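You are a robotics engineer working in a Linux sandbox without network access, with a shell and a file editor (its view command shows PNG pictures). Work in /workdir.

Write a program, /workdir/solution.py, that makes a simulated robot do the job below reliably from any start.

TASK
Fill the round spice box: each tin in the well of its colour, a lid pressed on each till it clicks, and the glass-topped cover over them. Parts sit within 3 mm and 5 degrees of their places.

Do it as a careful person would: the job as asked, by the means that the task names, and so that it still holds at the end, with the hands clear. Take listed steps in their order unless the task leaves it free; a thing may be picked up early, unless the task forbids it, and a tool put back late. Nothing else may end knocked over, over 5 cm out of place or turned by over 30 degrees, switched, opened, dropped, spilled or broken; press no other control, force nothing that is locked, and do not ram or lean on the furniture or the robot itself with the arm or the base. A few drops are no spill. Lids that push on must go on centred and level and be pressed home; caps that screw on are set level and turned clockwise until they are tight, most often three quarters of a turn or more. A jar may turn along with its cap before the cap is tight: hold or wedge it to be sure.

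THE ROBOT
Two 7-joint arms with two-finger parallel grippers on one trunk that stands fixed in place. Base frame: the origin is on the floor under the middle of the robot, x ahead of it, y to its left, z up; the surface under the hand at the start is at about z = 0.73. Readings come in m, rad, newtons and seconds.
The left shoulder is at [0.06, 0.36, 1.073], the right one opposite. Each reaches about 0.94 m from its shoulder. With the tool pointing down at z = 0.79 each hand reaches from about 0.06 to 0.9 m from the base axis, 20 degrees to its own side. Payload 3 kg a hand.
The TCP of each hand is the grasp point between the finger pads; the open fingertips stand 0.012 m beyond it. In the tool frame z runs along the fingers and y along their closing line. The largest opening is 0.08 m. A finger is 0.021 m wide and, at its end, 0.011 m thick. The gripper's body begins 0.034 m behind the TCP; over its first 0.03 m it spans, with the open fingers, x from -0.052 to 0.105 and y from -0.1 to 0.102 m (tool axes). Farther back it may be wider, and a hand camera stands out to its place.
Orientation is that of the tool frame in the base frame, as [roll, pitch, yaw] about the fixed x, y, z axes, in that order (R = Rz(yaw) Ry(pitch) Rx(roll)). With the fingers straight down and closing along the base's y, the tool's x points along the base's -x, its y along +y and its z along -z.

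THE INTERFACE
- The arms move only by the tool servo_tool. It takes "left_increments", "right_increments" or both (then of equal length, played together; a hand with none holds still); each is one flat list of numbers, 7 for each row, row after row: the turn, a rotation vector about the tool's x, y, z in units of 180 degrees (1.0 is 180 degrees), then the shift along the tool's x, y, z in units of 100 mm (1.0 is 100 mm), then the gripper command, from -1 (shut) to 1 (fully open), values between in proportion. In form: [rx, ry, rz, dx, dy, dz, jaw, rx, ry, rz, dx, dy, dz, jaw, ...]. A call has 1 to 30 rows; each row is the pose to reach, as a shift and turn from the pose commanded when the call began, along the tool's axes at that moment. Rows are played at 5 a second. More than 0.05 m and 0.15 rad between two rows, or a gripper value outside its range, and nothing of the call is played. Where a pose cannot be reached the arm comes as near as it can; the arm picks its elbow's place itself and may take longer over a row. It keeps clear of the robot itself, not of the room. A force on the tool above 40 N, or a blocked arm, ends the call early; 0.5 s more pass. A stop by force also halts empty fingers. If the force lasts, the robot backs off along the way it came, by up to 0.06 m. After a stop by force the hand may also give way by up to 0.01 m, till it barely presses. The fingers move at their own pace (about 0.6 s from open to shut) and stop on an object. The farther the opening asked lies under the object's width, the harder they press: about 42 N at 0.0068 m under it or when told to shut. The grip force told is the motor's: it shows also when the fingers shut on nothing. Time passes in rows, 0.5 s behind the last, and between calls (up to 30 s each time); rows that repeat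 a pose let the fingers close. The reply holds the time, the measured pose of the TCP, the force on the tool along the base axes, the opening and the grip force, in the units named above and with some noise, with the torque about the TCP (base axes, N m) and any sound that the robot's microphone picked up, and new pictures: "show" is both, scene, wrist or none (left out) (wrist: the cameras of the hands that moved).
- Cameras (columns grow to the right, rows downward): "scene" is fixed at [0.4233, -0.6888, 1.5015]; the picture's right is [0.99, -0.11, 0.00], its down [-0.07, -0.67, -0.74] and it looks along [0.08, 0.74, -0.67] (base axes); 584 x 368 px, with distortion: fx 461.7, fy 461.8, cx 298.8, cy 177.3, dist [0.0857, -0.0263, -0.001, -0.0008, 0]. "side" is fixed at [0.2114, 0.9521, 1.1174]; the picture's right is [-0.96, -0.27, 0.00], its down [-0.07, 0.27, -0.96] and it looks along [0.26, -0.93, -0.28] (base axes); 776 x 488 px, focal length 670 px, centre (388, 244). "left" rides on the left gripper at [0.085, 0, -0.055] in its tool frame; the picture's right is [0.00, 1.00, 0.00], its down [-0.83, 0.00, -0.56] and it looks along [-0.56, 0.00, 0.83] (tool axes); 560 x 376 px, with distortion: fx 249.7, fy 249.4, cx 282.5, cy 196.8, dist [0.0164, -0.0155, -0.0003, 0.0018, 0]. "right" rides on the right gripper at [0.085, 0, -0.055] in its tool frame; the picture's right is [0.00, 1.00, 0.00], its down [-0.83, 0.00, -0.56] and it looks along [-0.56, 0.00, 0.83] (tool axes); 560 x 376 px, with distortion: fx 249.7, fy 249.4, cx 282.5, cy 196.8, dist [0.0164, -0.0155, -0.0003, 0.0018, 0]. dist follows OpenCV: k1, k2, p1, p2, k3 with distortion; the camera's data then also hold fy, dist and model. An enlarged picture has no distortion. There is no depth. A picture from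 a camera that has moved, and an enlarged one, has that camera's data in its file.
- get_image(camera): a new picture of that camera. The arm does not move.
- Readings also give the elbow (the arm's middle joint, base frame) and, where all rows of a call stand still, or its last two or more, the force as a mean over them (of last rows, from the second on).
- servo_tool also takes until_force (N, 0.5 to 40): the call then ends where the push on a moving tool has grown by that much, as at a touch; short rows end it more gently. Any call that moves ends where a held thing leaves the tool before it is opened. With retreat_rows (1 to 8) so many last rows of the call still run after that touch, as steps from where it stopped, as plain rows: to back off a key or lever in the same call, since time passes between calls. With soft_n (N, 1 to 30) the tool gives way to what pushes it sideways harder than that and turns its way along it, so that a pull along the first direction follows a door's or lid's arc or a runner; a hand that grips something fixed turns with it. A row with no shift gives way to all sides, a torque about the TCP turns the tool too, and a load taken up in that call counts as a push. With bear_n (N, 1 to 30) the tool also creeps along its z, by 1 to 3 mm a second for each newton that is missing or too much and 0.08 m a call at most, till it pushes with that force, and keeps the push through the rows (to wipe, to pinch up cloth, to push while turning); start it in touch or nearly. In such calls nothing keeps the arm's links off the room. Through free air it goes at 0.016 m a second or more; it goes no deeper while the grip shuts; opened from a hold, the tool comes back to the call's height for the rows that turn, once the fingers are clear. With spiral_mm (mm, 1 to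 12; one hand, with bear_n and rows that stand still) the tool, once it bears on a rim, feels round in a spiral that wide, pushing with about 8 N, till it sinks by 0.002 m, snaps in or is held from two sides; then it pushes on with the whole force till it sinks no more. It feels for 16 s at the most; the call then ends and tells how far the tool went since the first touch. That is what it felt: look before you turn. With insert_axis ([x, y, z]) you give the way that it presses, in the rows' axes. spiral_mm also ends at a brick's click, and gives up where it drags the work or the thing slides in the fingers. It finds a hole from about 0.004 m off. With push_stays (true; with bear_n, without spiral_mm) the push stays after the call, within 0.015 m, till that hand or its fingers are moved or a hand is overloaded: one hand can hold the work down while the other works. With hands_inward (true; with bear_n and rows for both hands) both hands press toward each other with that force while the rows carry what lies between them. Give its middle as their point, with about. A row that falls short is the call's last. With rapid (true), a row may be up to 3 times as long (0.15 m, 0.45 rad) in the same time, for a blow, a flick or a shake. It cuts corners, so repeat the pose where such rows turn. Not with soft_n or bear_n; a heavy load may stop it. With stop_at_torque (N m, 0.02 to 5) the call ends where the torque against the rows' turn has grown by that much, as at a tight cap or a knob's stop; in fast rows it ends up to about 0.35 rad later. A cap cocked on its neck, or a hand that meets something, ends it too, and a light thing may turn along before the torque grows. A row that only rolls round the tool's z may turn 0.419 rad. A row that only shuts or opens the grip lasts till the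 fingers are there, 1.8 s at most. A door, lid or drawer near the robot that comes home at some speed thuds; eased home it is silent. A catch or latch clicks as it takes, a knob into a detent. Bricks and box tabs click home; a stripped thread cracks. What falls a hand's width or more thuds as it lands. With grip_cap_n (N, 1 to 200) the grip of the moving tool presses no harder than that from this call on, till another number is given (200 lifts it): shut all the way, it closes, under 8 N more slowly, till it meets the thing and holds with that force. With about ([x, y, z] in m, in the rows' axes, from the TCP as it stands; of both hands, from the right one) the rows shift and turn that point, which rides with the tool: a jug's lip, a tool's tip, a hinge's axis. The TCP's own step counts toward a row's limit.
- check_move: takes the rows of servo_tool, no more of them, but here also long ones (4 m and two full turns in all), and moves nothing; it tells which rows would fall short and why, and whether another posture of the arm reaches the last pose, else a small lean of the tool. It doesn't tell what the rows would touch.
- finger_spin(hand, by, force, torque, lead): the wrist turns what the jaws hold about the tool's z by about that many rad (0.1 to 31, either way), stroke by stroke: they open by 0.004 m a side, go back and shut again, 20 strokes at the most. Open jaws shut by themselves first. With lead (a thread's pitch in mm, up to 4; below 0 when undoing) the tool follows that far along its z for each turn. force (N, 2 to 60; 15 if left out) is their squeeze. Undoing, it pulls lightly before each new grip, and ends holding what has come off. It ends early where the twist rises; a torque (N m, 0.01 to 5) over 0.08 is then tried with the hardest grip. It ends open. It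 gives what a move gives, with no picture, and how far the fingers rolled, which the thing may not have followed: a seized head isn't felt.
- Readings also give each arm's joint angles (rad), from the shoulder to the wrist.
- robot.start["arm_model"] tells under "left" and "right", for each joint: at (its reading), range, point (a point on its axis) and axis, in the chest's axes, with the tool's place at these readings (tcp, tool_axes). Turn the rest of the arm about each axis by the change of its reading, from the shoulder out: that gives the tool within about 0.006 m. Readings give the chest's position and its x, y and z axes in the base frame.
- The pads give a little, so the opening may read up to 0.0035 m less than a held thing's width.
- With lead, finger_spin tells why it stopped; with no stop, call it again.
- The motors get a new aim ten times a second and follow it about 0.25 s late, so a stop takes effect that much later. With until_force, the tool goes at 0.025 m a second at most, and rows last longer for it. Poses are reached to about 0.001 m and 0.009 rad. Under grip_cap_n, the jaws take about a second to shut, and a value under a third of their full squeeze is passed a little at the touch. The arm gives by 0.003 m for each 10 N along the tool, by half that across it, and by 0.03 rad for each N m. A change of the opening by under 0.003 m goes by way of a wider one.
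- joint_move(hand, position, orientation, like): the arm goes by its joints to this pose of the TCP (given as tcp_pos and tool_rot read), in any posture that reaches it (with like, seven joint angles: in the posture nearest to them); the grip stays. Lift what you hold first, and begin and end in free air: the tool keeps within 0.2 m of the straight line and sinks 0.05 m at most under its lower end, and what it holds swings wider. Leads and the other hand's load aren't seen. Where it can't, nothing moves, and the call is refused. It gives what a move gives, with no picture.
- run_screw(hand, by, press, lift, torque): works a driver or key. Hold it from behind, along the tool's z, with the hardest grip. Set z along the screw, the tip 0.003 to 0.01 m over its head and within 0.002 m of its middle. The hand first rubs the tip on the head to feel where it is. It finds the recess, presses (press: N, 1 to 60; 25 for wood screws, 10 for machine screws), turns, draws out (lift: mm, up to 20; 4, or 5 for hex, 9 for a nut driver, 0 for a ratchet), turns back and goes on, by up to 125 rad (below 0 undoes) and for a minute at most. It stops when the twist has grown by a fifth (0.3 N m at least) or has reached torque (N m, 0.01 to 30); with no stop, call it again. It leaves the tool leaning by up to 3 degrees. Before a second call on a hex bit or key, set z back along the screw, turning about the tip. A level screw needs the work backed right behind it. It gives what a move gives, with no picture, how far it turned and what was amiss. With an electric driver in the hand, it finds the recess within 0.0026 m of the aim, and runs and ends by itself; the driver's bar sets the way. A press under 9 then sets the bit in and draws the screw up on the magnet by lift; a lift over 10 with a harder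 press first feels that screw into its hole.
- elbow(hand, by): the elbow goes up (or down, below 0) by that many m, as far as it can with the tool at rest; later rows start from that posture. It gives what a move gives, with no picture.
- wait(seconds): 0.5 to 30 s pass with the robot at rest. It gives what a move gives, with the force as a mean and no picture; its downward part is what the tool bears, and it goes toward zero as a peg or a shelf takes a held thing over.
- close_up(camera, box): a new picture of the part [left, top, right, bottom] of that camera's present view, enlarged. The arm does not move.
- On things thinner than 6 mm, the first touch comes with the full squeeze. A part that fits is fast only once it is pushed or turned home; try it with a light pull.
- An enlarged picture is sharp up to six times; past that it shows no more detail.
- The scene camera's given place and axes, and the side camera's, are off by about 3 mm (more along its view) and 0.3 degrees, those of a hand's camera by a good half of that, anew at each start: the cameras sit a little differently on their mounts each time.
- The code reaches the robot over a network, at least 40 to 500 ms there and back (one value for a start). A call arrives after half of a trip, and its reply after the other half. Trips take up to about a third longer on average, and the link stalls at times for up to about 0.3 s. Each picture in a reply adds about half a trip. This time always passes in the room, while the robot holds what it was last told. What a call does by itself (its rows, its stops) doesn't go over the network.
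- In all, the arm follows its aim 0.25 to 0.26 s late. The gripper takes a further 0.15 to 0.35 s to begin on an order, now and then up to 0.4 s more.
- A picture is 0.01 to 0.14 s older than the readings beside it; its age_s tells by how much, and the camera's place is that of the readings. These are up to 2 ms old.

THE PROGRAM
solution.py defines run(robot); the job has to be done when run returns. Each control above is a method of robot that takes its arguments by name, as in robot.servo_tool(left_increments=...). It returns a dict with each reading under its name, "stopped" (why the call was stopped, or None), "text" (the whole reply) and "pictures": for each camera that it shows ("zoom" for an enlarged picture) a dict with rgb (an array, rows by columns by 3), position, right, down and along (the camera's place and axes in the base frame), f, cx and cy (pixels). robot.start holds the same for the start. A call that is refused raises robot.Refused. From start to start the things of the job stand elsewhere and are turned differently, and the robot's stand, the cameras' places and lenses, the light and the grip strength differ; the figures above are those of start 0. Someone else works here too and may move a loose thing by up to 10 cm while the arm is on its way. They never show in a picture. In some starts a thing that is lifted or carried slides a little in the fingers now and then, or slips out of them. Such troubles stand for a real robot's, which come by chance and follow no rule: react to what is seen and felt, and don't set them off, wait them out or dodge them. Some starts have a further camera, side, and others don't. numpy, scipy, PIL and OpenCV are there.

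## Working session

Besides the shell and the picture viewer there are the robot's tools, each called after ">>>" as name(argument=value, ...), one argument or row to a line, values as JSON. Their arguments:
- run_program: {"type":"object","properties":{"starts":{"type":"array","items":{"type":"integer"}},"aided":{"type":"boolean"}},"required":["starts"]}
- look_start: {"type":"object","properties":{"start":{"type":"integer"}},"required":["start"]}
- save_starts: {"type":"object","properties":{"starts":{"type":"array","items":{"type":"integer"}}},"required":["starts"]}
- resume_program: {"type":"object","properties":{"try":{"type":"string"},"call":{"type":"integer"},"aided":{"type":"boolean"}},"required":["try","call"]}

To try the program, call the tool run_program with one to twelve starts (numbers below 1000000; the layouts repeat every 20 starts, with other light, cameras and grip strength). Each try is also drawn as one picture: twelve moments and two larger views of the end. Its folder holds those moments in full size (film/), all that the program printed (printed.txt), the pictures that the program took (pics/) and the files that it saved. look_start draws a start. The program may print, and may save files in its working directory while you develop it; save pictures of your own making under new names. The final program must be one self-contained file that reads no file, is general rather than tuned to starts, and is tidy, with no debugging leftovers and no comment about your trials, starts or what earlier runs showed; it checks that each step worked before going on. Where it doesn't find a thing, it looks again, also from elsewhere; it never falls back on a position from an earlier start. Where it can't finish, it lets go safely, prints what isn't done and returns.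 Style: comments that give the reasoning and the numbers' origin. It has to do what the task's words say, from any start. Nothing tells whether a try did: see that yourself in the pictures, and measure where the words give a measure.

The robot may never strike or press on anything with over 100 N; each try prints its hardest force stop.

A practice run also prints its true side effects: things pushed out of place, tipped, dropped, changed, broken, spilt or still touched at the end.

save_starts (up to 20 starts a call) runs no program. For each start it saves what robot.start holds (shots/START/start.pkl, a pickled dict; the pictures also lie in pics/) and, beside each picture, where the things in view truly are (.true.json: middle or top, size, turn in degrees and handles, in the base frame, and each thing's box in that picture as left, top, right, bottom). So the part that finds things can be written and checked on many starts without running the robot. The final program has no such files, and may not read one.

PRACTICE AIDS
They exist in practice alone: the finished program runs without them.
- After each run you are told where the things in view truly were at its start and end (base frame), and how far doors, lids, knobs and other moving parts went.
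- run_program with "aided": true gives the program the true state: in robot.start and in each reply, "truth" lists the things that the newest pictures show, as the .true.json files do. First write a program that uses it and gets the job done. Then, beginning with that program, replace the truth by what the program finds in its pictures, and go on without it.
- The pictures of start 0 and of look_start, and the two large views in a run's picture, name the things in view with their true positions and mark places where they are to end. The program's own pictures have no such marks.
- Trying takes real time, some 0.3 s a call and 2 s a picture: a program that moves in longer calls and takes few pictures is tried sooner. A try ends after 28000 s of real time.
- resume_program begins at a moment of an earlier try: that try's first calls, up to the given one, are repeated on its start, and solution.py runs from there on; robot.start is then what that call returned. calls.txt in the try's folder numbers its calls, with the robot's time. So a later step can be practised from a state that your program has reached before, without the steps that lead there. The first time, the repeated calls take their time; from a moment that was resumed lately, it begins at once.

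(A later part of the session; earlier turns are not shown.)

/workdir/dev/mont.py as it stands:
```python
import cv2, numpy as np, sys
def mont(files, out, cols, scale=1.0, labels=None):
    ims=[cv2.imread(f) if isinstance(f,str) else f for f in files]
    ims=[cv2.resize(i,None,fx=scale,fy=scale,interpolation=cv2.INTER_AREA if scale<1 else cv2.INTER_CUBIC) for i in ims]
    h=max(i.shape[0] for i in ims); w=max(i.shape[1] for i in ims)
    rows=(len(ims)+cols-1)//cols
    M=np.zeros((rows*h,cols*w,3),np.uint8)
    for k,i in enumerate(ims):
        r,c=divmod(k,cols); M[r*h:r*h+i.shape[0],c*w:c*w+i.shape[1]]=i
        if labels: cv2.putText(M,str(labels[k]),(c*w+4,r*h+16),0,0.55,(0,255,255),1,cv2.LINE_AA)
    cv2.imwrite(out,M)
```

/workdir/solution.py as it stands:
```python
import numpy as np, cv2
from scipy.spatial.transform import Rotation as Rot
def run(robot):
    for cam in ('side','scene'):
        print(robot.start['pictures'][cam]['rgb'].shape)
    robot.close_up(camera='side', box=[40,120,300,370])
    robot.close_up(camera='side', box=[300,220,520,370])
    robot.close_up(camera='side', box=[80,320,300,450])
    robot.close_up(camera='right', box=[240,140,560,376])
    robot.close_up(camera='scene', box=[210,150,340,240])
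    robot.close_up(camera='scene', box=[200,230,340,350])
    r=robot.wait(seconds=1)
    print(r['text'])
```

View /workdir/dev/m0.png

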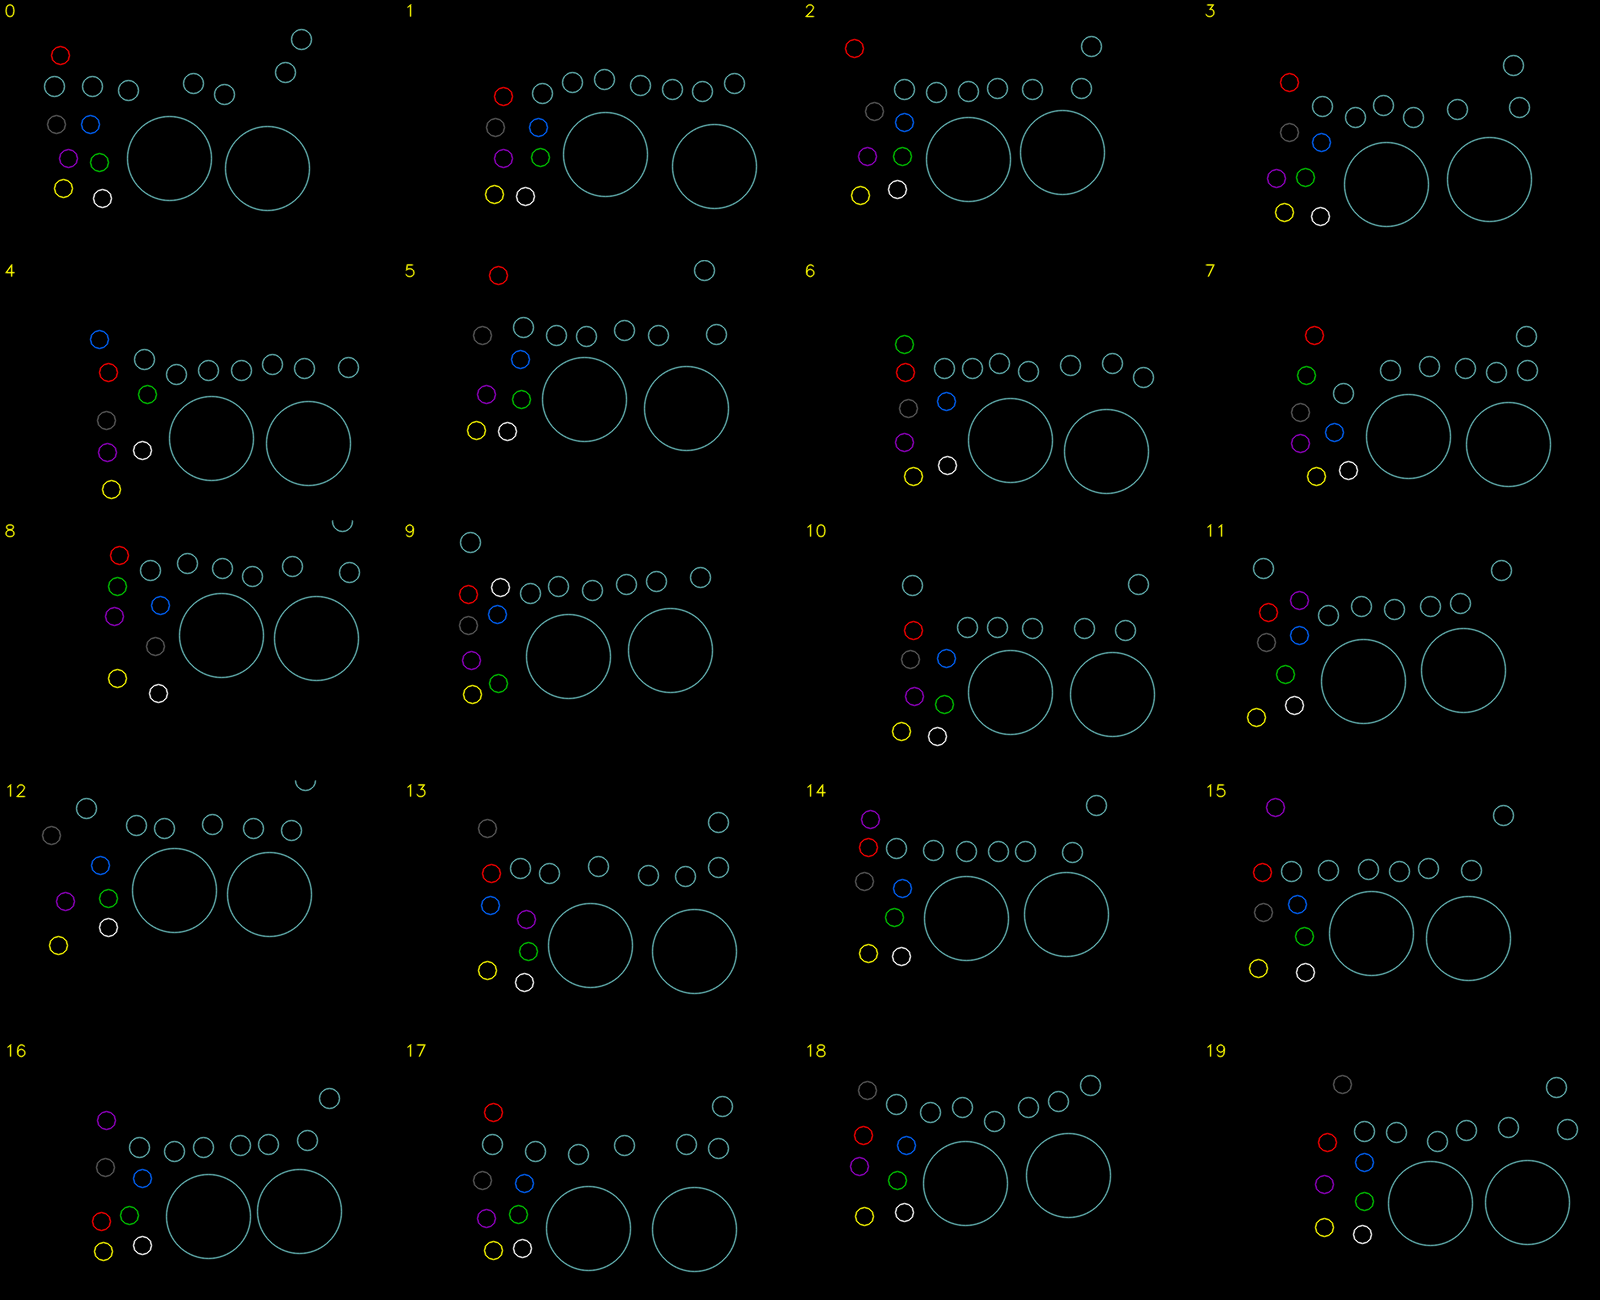

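>>> run_program(
  starts=[0],
  aided=true,
)

```text
start 0: the program ran to its end; ended at 3 s after 7 calls; force stops 0; side effects: none; picture: runs/002_start0/film.png
truly, at the start (base frame, m): round spice block middle [0.453, 0.077, 0.745], turned -86.0 degrees; green cardamom tin middle [0.443, 0.251, 0.752], turned -119.0 degrees; red cloves tin middle [0.712, 0.349, 0.752], turned -90.0 degrees; yellow ginger tin middle [0.378, 0.341, 0.752], turned -121.0 degrees; blue cinnamon tin middle [0.539, 0.274, 0.752], turned -157.0 degrees; white pepper tin middle [0.353, 0.245, 0.752], turned 54.0 degrees; purple fennel tin middle [0.455, 0.328, 0.752], turned -72.0 degrees; black nutmeg tin middle [0.539, 0.359, 0.752], turned 20.0 degrees; glass-topped cover middle [0.429, -0.168, 0.768], turned -94.0 degrees; window lid middle [0.635, 0.27, 0.736], turned 105.0 degrees; window lid middle [0.623, 0.18, 0.736], turned 126.0 degrees; window lid middle [0.635, 0.365, 0.736], turned -9.0 degrees; window lid middle [0.641, 0.016, 0.736], turned 103.0 degrees; window lid middle [0.613, -0.062, 0.736], turned 96.0 degrees; window lid middle [0.752, -0.254, 0.736], turned -86.0 degrees; window lid middle [0.669, -0.213, 0.736], turned 12.0 degrees
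truly, at the end (base frame, m): round spice block middle [0.453, 0.077, 0.745], turned -86.0 degrees; green cardamom tin middle [0.443, 0.251, 0.752], turned -119.0 degrees; red cloves tin middle [0.712, 0.349, 0.752], turned -90.0 degrees; yellow ginger tin middle [0.378, 0.341, 0.752], turned -121.0 degrees; blue cinnamon tin middle [0.539, 0.274, 0.752], turned -157.0 degrees; white pepper tin middle [0.353, 0.245, 0.752], turned 54.0 degrees; purple fennel tin middle [0.455, 0.328, 0.752], turned -72.0 degrees; black nutmeg tin middle [0.539, 0.359, 0.752], turned 20.0 degrees; glass-topped cover middle [0.429, -0.168, 0.768], turned -94.0 degrees; window lid middle [0.635, 0.27, 0.736], turned 105.0 degrees; window lid middle [0.623, 0.18, 0.736], turned 126.0 degrees; window lid middle [0.635, 0.365, 0.736], turned -9.0 degrees; window lid middle [0.641, 0.016, 0.736], turned 103.0 degrees; window lid middle [0.613, -0.062, 0.736], turned 96.0 degrees; window lid middle [0.752, -0.254, 0.736], turned -86.0 degrees; window lid middle [0.669, -0.213, 0.736], turned 12.0 degrees
(488, 776, 3)
(368, 584, 3)
time: 2.7
left_tcp_pos: [0.5055, 0.3588, 0.9856]
left_tool_rot: [-3.142, 0.0, 3.141]
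left_contact_force: [0.0, 0.1, -0.1]
left_mean force: [-0.16, -0.03, 0.05]
left_moment: [-0.01, -0.01, 0.02]
left_gripper_width: 0.0798
left_finger_force: 0.2
left_joint angles: [-0.021, -0.185, 0.024, 2.52, 0.005, 0.806, -0.002]
left_elbow: [0.0814, 0.3612, 1.3984]
right_tcp_pos: [0.6157, -0.1319, 1.037]
right_tool_rot: [3.142, 0.0, -3.142]
right_contact_force: [-0.2, 0.2, -0.9]
right_mean force: [0.05, 0.08, -0.05]
right_moment: [0.0, -0.01, 0.02]
right_gripper_width: 0.0802
right_finger_force: 0.0
right_joint angles: [0.314, 0.188, 0.079, 1.916, -0.017, 1.038, 0.401]
right_elbow: [0.1918, -0.311, 1.3671]
chest position: [0.0001, -0.0, 1.073]
chest axes: [[1.0, 0.0, 0.0], [0.0, 1.0, 0.0], [0.0, 0.0, 1.0]]
```

```bash
cd /workdir; ls -R runs/002_start0 | head -50; cat runs/002_start0/calls.txt; cat runs/002_start0/pics/*zoom*.json | head -c 1500
```

```text
runs/002_start0:
calls.txt
film
film.png
pics
printed.txt
solution.py

runs/002_start0/film:
00_0s.png
01_0s.png
02_0s.png
03_0s.png
04_0s.png
05_0s.png
06_3s.png
07_3s.png
08_3s.png
09_3s.png
10_3s.png
11_3s.png

runs/002_start0/pics:
000_left.json
000_left.png
000_right.json
000_right.png
000_scene.json
000_scene.png
000_side.json
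000_side.png
001_zoom.json
001_zoom.png
002_zoom.json
002_zoom.png
003_zoom.json
003_zoom.png
004_zoom.json
004_zoom.png
005_zoom.json
005_zoom.png
006_zoom.json
006_zoom.png
1 0.2 s close_up
2 0.4 s close_up
3 0.6 s close_up
4 0.7 s close_up
5 0.9 s close_up
6 1.0 s close_up
7 2.7 s wait
{"position": [0.2114, 0.9521, 1.1174], "right": [-0.9637, -0.2668, 0.0], "down": [-0.0734, 0.265, -0.9614], "along": [0.2565, -0.9266, -0.275], "f": 1308.6, "cx": 757.4, "cy": 242.0, "age_s": 0.117}{"position": [0.2114, 0.9521, 1.1174], "right": [-0.9637, -0.2668, 0.0], "down": [-0.0734, 0.265, -0.9614], "along": [0.2565, -0.9266, -0.275], "f": 2181.0, "cx": 316.4, "cy": 78.1, "age_s": 0.087}{"position": [0.2114, 0.9521, 1.1174], "right": [-0.9637, -0.2668, 0.0], "down": [-0.0734, 0.265, -0.9614], "along": [0.2565, -0.9266, -0.275], "f": 2364.6, "cx": 1086.4, "cy": -253.3, "age_s": 0.09}{"position": [0.5317, -0.1324, 1.0916], "right": [-0.0003, 1.0, 0.0005], "down": [0.8277, -0.0, 0.5612], "along": [0.5612, 0.0006, -0.8277], "f": 391.3, "cx": 92.7, "cy": 89.0, "age_s": 0.1}{"position": [0.4233, -0.6888, 1.5015], "right": [0.9943, -0.1062, 0.0], "down": [-0.0714, -0.6689, -0.74], "along": [0.0786, 0.7358, -0.6727], "f": 1911.4, "cx": 389.8, "cy": 112.9, "age_s": 0.099}{"position": [0.4233, -0.6888, 1.5015], "right": [0.9943, -0.1062, 0.0], "down": [-0.0714, -0.6689, -0.74], "along": [0.0786, 0.7358, -0.6727], "f": 1451.1, "cx": 381.7, "cy": -165.0, "age_s": 0.093}
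```

```bash
cd /workdir; python3 -c "
import sys; sys.path.insert(0,'dev')
from mont import *
mont([f'runs/002_start0/pics/00{i}_zoom.png' for i in range(1,7)],'dev/m0.png',2)
"
```

```text
(no output)
```

View /workdir/dev/m0.png

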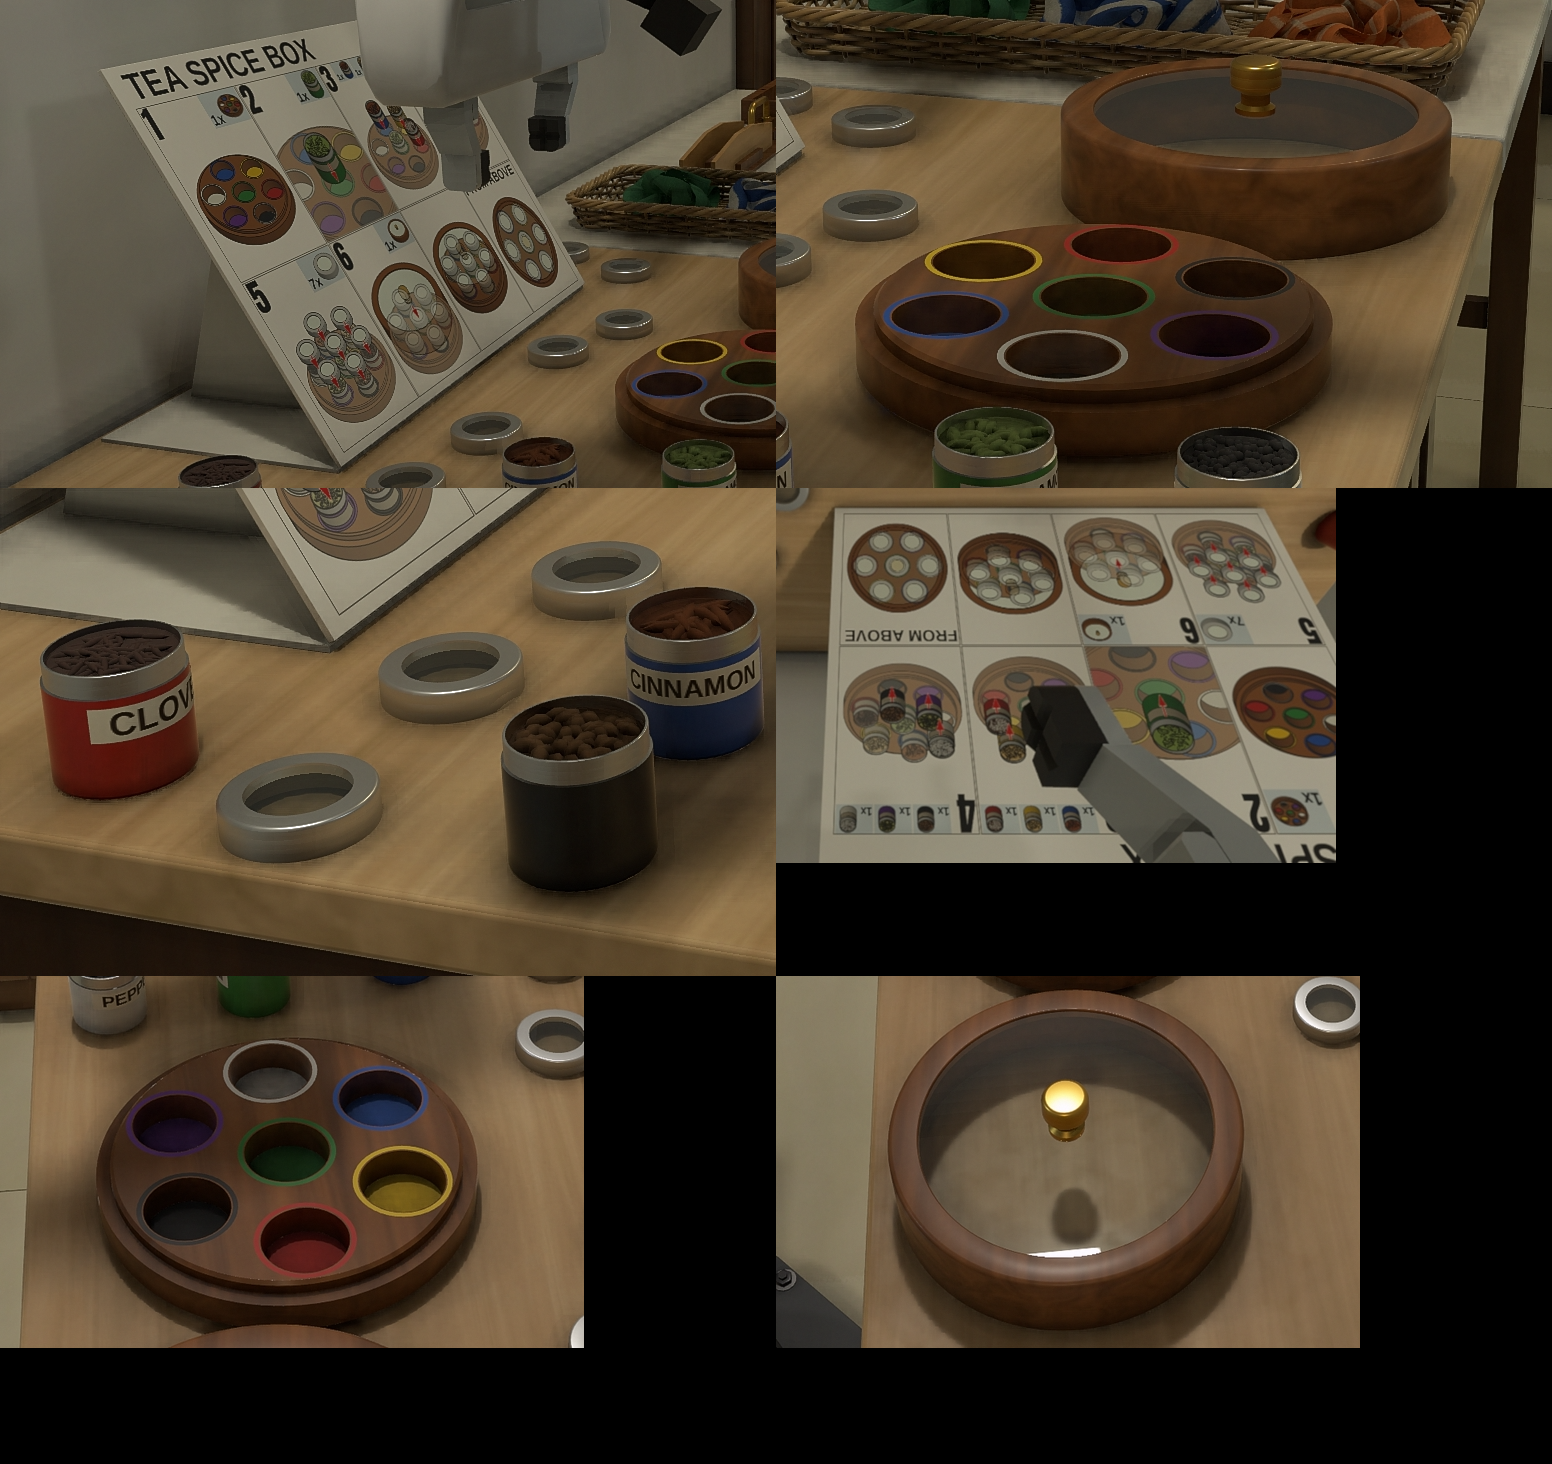

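View /workdir/runs/002_start0/film.png

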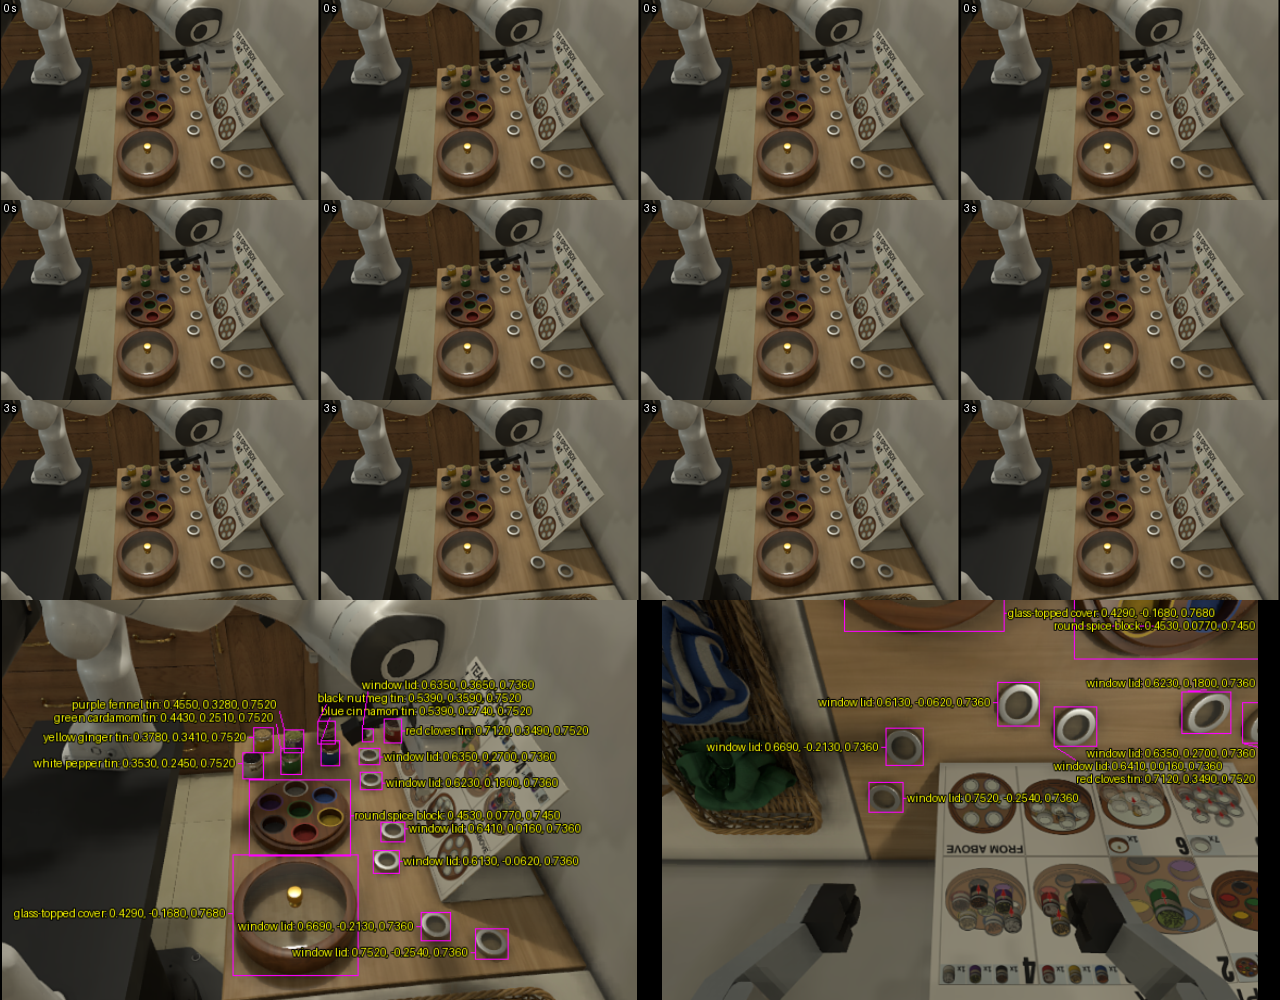

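```bash
cd /workdir; cat > dev/base0.py <<'E'
import numpy as np, cv2, pickle
from scipy.spatial.transform import Rotation as Rot
DOWN = np.diag([-1., 1., -1.])
def ori(yaw=0., lean=0.):
    # lean > 0: the fingers point forward (away from the camera)
    return Rot.from_euler('z', yaw).as_matrix() @ Rot.from_euler('y', -lean).as_matrix() @ DOWN
class Arm:
    def __init__(s, robot, name):
        s.robot, s.name = robot, name
        s.read(robot.start); s.cp, s.cR = s.p.copy(), s.R.copy(); s.jaw = s.width
    def read(s, r):
        n = s.name; s.r = r
        s.p = np.array(r[n+'_tcp_pos']); s.R = Rot.from_euler('xyz', r[n+'_tool_rot']).as_matrix()
        s.width = r[n+'_gripper_width']; s.force = np.array(r[n+'_contact_force'])
    def rows(s, p, R, step, jaw, hold=0):
        d = s.cR.T @ (p - s.cp); rv = Rot.from_matrix(s.cR.T @ R).as_rotvec()
        n = int(max(1, np.ceil(np.linalg.norm(d)/step), np.ceil(np.linalg.norm(rv)/0.14)))
        g = float(np.clip(jaw/0.04-1, -1, 1))
        return [[*(rv*t/np.pi), *(d*t*10), g] for t in list(np.arange(1, n+1)/n)+[1]*hold]
    def go(s, p=None, R=None, step=0.04, jaw=None, hold=0, **kw):
        p = s.cp if p is None else np.array(p, float); R = s.cR if R is None else R
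        if jaw is not None: s.jaw = jaw
        rows = s.rows(p, R, step, s.jaw, hold)
        r = s.robot.servo_tool(**{s.name+'_increments': [float(x) for row in rows for x in row]}, **kw)
        s.read(r)
        if r['stopped']: print('  stopped:', r['stopped']); s.cp, s.cR = s.p.copy(), s.R.copy()
        else: s.cp, s.cR = p.copy(), R.copy()
        return r
    def check(s, p, R):
        d = s.cR.T @ (p - s.cp); rv = Rot.from_matrix(s.cR.T @ R).as_rotvec()
        return s.robot.check_move(**{s.name+'_increments': [*map(float,rv/np.pi), *map(float,d*10), 1.]})
    def brief(s):
        n=s.name
        return ' | '.join(l for l in s.r['text'].split('\n') if not l.startswith(('chest','left' if n=='right' else 'right', n+'_joint', n+'_elbow')))
def project(pic, P):
    q = (np.atleast_2d(P) - pic['position']) @ np.array([pic['right'], pic['down'], pic['along']]).T
    x, y = q[:,0]/q[:,2], q[:,1]/q[:,2]
    if 'dist' in pic:
        k1,k2,p1,p2,k3 = pic['dist']; r2 = x*x+y*y; k = 1+r2*(k1+r2*(k2+r2*k3))
        x, y = x*k+2*p1*x*y+p2*(r2+2*x*x), y*k+p1*(r2+2*y*y)+2*p2*x*y
    return np.c_[pic['f']*x+pic['cx'], pic.get('fy',pic['f'])*y+pic['cy']]
def zoom(robot, cam, pic, c, rad):
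    pts = np.array(c)+rad*np.array([[np.cos(a),np.sin(a),0] for a in np.linspace(0,6.28,24)])
    uv = project(pic, pts); h,w = pic['rgb'].shape[:2]
    box = [int(max(0,uv[:,0].min())), int(max(0,uv[:,1].min())), int(min(w,uv[:,0].max())), int(min(h,uv[:,1].max()))]
    return robot.close_up(camera=cam, box=box)['pictures']['zoom']
E
cat dev/base0.py - > solution.py <<'E'
def run(robot):
    L, R = Arm(robot,'left'), Arm(robot,'right')
    T = {t['name']: t for t in robot.start['truth']} if isinstance(robot.start['truth'], list) else None
    print(type(robot.start['truth']), str(robot.start['truth'])[:400])
    if T is None:
        T = {t['name']: t for v in robot.start['truth'].values() for t in (v['things'] if isinstance(v,dict) else v)}
    B = np.array(T['round spice block']['centre']); B[2]=0.76
    log=[]
    def shot(A, tag):
        r = robot.get_image(camera=A.name); p = r['pictures'][A.name]
        log.append((tag, A.name, A.p, A.R, p)); print(tag, A.cp.round(4), A.brief()); return p
    r=R.check(np.array([0.876,-0.263,0.745]), ori()); print(r.keys()); print(r['text'])
    r=R.check(np.array([0.876,-0.263,0.745]), ori(0,0.2)); print(r['text'])
    r=R.check(np.array([0.5,-0.2,0.8]), ori(2.5,0.)); print(r['text'])
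    R.go([0.42,-0.30,1.03], ori(0,-0.3)); shot(R,'survey')
    L.go([0.42,0.25,1.03], ori(0,-0.3)); shot(L,'survey')
    R.go([0.35,-0.42,1.03], ori(0,0)); shot(R,'park')
    for yaw,lean,h in ((0,-0.3,0.2),(-1.2,-0.3,0.2),(1.2,-0.3,0.2),(0,0,0.16),(0,-0.55,0.22)):
        Ro = ori(yaw,lean); along = Ro@[-0.5612,0,0.8277]
        cam = B - along*h/-along[2]
        L.go(cam - Ro@[0.085,0,-0.055], Ro)
        p = shot(L,'block'); z = zoom(robot,'left',p,B,0.11); log.append(('blockzoom','left',L.p,L.R,z))
        print(L.r['left_joint angles'])
    pickle.dump(log, open('log.pkl','wb'))
E
```

```text
(no output)
```

>>> run_program(
  starts=[0],
  aided=true,
)

```text
start 0: the program ran to its end; ended at 20 s after 24 calls; force stops 0; side effects: none; picture: runs/003_start0/film.png
truly, at the start (base frame, m): round spice block middle [0.453, 0.077, 0.745], turned -86.0 degrees; green cardamom tin middle [0.443, 0.251, 0.752], turned -119.0 degrees; red cloves tin middle [0.712, 0.349, 0.752], turned -90.0 degrees; yellow ginger tin middle [0.378, 0.341, 0.752], turned -121.0 degrees; blue cinnamon tin middle [0.539, 0.274, 0.752], turned -157.0 degrees; white pepper tin middle [0.353, 0.245, 0.752], turned 54.0 degrees; purple fennel tin middle [0.455, 0.328, 0.752], turned -72.0 degrees; black nutmeg tin middle [0.539, 0.359, 0.752], turned 20.0 degrees; glass-topped cover middle [0.429, -0.168, 0.768], turned -94.0 degrees; window lid middle [0.635, 0.27, 0.736], turned 105.0 degrees; window lid middle [0.623, 0.18, 0.736], turned 126.0 degrees; window lid middle [0.635, 0.365, 0.736], turned -9.0 degrees; window lid middle [0.641, 0.016, 0.736], turned 103.0 degrees; window lid middle [0.613, -0.062, 0.736], turned 96.0 degrees; window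 lid middle [0.752, -0.254, 0.736], turned -86.0 degrees; window lid middle [0.669, -0.213, 0.736], turned 12.0 degrees
truly, at the end (base frame, m): round spice block middle [0.453, 0.077, 0.745], turned -86.0 degrees; green cardamom tin middle [0.443, 0.251, 0.752], turned -119.0 degrees; red cloves tin middle [0.712, 0.349, 0.752], turned -90.0 degrees; yellow ginger tin middle [0.378, 0.341, 0.752], turned -121.0 degrees; blue cinnamon tin middle [0.539, 0.274, 0.752], turned -157.0 degrees; white pepper tin middle [0.353, 0.245, 0.752], turned 54.0 degrees; purple fennel tin middle [0.455, 0.328, 0.752], turned -72.0 degrees; black nutmeg tin middle [0.539, 0.359, 0.752], turned 20.0 degrees; glass-topped cover middle [0.429, -0.168, 0.768], turned -94.0 degrees; window lid middle [0.635, 0.27, 0.736], turned 105.0 degrees; window lid middle [0.623, 0.18, 0.736], turned 126.0 degrees; window lid middle [0.635, 0.365, 0.736], turned -9.0 degrees; window lid middle [0.641, 0.016, 0.736], turned 103.0 degrees; window lid middle [0.613, -0.062, 0.736], turned 96.0 degrees; window lid middle [0.752, -0.254, 0.736], turned -86.0 degrees; window lid middle [0.669, -0.213, 0.736], turned 12.0 degrees
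a turn about the tool's z of: [2.094, -4.712]
survey [0.42 0.25 1.03] time: 3.9 | left_tcp_pos: [0.4199, 0.2497, 1.0303] | left_tool_rot: [3.135, -0.297, -3.138] | left_contact_force: [0.0, -0.3, -0.6] | left_moment: [-0.01, 0.01, -0.03] | left_gripper_width: 0.0798 | left_finger_force: 0.1 | left joints allow a turn about the tool's z of: [4.014, -1.92]
park [ 0.35 -0.42  1.03] time: 5.5 | right_tcp_pos: [0.3507, -0.4185, 1.0303] | right_tool_rot: [3.136, -0.002, 3.142] | right_contact_force: [-0.3, -1.0, 0.3] | right_moment: [0.0, -0.02, 0.06] | right_gripper_width: 0.0802 | right_finger_force: 0.0 | right joints allow a turn about the tool's z of: [3.142, -4.363]
block [0.457  0.077  0.8823] time: 7.6 | left_tcp_pos: [0.457, 0.0768, 0.8826] | left_tool_rot: [3.136, -0.302, 3.141] | left_contact_force: [0.2, -0.6, -0.1] | left_moment: [-0.01, -0.03, 0.0] | left_gripper_width: 0.0798 | left_finger_force: 0.0 | left joints allow a turn about the tool's z of: [4.887, -1.571]
[0.262, 0.258, 0.312, 2.246, 0.101, 0.909, 0.503]
block [0.4544 0.0733 0.8823] time: 10.3 | left_tcp_pos: [0.4548, 0.0734, 0.8825] | left_tool_rot: [-3.141, -0.302, 1.939] | left_contact_force: [0.2, -0.3, 1.0] | left_moment: [0.01, -0.01, 0.02] | left_gripper_width: 0.0798 | left_finger_force: 0.0 | left joints allow a turn about the tool's z of: [3.84, -2.443]
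[0.283, 0.269, 0.391, 2.236, -0.312, 0.946, -0.307]
block [0.4544 0.0807 0.8823] time: 15.0 | left_tcp_pos: [0.4548, 0.0812, 0.8825] | left_tool_rot: [-3.138, -0.3, -1.937] | left_contact_force: [-0.5, 0.2, 0.8] | left_moment: [-0.01, 0.0, 0.02] | left_gripper_width: 0.0798 | left_finger_force: 0.1 | left joints allow a turn about the tool's z of: [6.109, -0.698]
[0.302, 0.14, 0.271, 2.473, 0.524, 0.529, 1.319]
block [0.4295 0.077  0.865 ] time: 17.7 | left_tcp_pos: [0.4287, 0.0767, 0.8652] | left_tool_rot: [3.14, -0.002, -3.14] | left_contact_force: [0.4, 0.6, -0.8] | left_moment: [-0.03, -0.02, 0.0] | left_gripper_width: 0.0798 | left_finger_force: 0.2 | left joints allow a turn about the tool's z of: [5.061, -1.396]
[0.367, 0.148, 0.278, 2.517, -0.087, 0.485, 0.719]
block [0.4866 0.077  0.8887] time: 19.6 | left_tcp_pos: [0.4873, 0.0763, 0.8883] | left_tool_rot: [-3.14, -0.548, 3.137] | left_contact_force: [0.4, -0.5, -0.5] | left_moment: [-0.03, -0.02, 0.0] | left_gripper_width: 0.0798 | left_finger_force: 0.1 | left joints allow a turn about the tool's z of: [4.887, -1.745]
[0.232, 0.433, 0.286, 1.963, 0.152, 1.246, 0.435]
```

```bash
cd /workdir; head -c 2500 runs/003_start0/printed.txt; ls runs/003_start0/pics/*.png; python3 -c "
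import sys,glob; sys.path.insert(0,'dev')
from mont import *
f=sorted(glob.glob('runs/003_start0/pics/*.png'))[4:]
mont(f,'dev/m0.png',3,labels=[x[-14:] for x in f])
"
```

```text
<class 'list'> [{'name': 'round spice block', 'centre': [0.453, 0.077, 0.745], 'size': [0.212, 0.212, 0.03], 'yaw': -86.0, 'tilt': 0, 'foot_top_z': [0.73, 0.76]}, {'name': 'green cardamom tin', 'centre': [0.443, 0.251, 0.752], 'size': [0.046, 0.046, 0.044], 'yaw': -119.0, 'tilt': 0, 'foot_top_z': [0.73, 0.774]}, {'name': 'red cloves tin', 'centre': [0.712, 0.349, 0.752], 'size': [0.046, 0.046, 0.044], 'yaw': -90
dict_keys(['stopped', 'text', 'right hand would fall short', 'truth', 'pictures'])
right hand would fall short: row 1 (row 1: the arm is stretched; short by 0.035 m and 0.0 rad; no clear posture reaches the last pose from here)
every row is in reach
every row is in reach
survey [ 0.42 -0.3   1.03] time: 2.4 | right_tcp_pos: [0.419, -0.2997, 1.0303] | right_tool_rot: [3.138, -0.295, -3.14] | right_contact_force: [0.4, 0.2, -0.3] | right_moment: [0.0, 0.02, 0.01] | right_gripper_width: 0.0802 | right_finger_force: 0.0 | right joints allow a turn about the tool's z of: [2.094, -4.712]
survey [0.42 0.25 1.03] time: 3.9 | left_tcp_pos: [0.4199, 0.2497, 1.0303] | left_tool_rot: [3.135, -0.297, -3.138] | left_contact_force: [0.0, -0.3, -0.6] | left_moment: [-0.01, 0.01, -0.03] | left_gripper_width: 0.0798 | left_finger_force: 0.1 | left joints allow a turn about the tool's z of: [4.014, -1.92]
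park [ 0.35 -0.42  1.03] time: 5.5 | right_tcp_pos: [0.3507, -0.4185, 1.0303] | right_tool_rot: [3.136, -0.002, 3.142] | right_contact_force: [-0.3, -1.0, 0.3] | right_moment: [0.0, -0.02, 0.06] | right_gripper_width: 0.0802 | right_finger_force: 0.0 | right joints allow a turn about the tool's z of: [3.142, -4.363]
block [0.457  0.077  0.8823] time: 7.6 | left_tcp_pos: [0.457, 0.0768, 0.8826] | left_tool_rot: [3.136, -0.302, 3.141] | left_contact_force: [0.2, -0.6, -0.1] | left_moment: [-0.01, -0.03, 0.0] | left_gripper_width: 0.0798 | left_finger_force: 0.0 | left joints allow a turn about the tool's z of: [4.887, -1.571]
[0.262, 0.258, 0.312, 2.246, 0.101, 0.909, 0.503]
block [0.4544 0.0733 0.8823] time: 10.3 | left_tcp_pos: [0.4548, 0.0734, 0.8825] | left_tool_rot: [-3.141, -0.302, 1.939] | left_contact_force: [0.2, -0.3, 1.0] | left_moment: [0.01, -0.01, 0.02] | left_gripper_width: 0.0798 | left_finger_force: 0.0 | left joints allow a turn about the tool's z of: [3.84, -2.443]
[0.283, 0.269, 0.391, 2.236, -0.312, 0.946, -0.307]
block [0.4544 0.0807 0.8823] time: 15.0 | left_tcp_pos: [0.4548, 0.0812, 0.8825] | left_tool_rot: [-3.138, -0.3, -1.937] | left_contactruns/003_start0/pics/000_left.png
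runs/003_start0/pics/000_right.png
runs/003_start0/pics/000_scene.png
runs/003_start0/pics/000_side.png
runs/003_start0/pics/005_right.png
runs/003_start0/pics/007_left.png
runs/003_start0/pics/010_right.png
runs/003_start0/pics/012_left.png
runs/003_start0/pics/013_zoom.png
runs/003_start0/pics/015_left.png
runs/003_start0/pics/016_zoom.png
runs/003_start0/pics/019_left.png
runs/003_start0/pics/020_zoom.png
runs/003_start0/pics/023_left.png
runs/003_start0/pics/024_zoom.png
runs/003_start0/pics/026_left.png
runs/003_start0/pics/027_zoom.png
```

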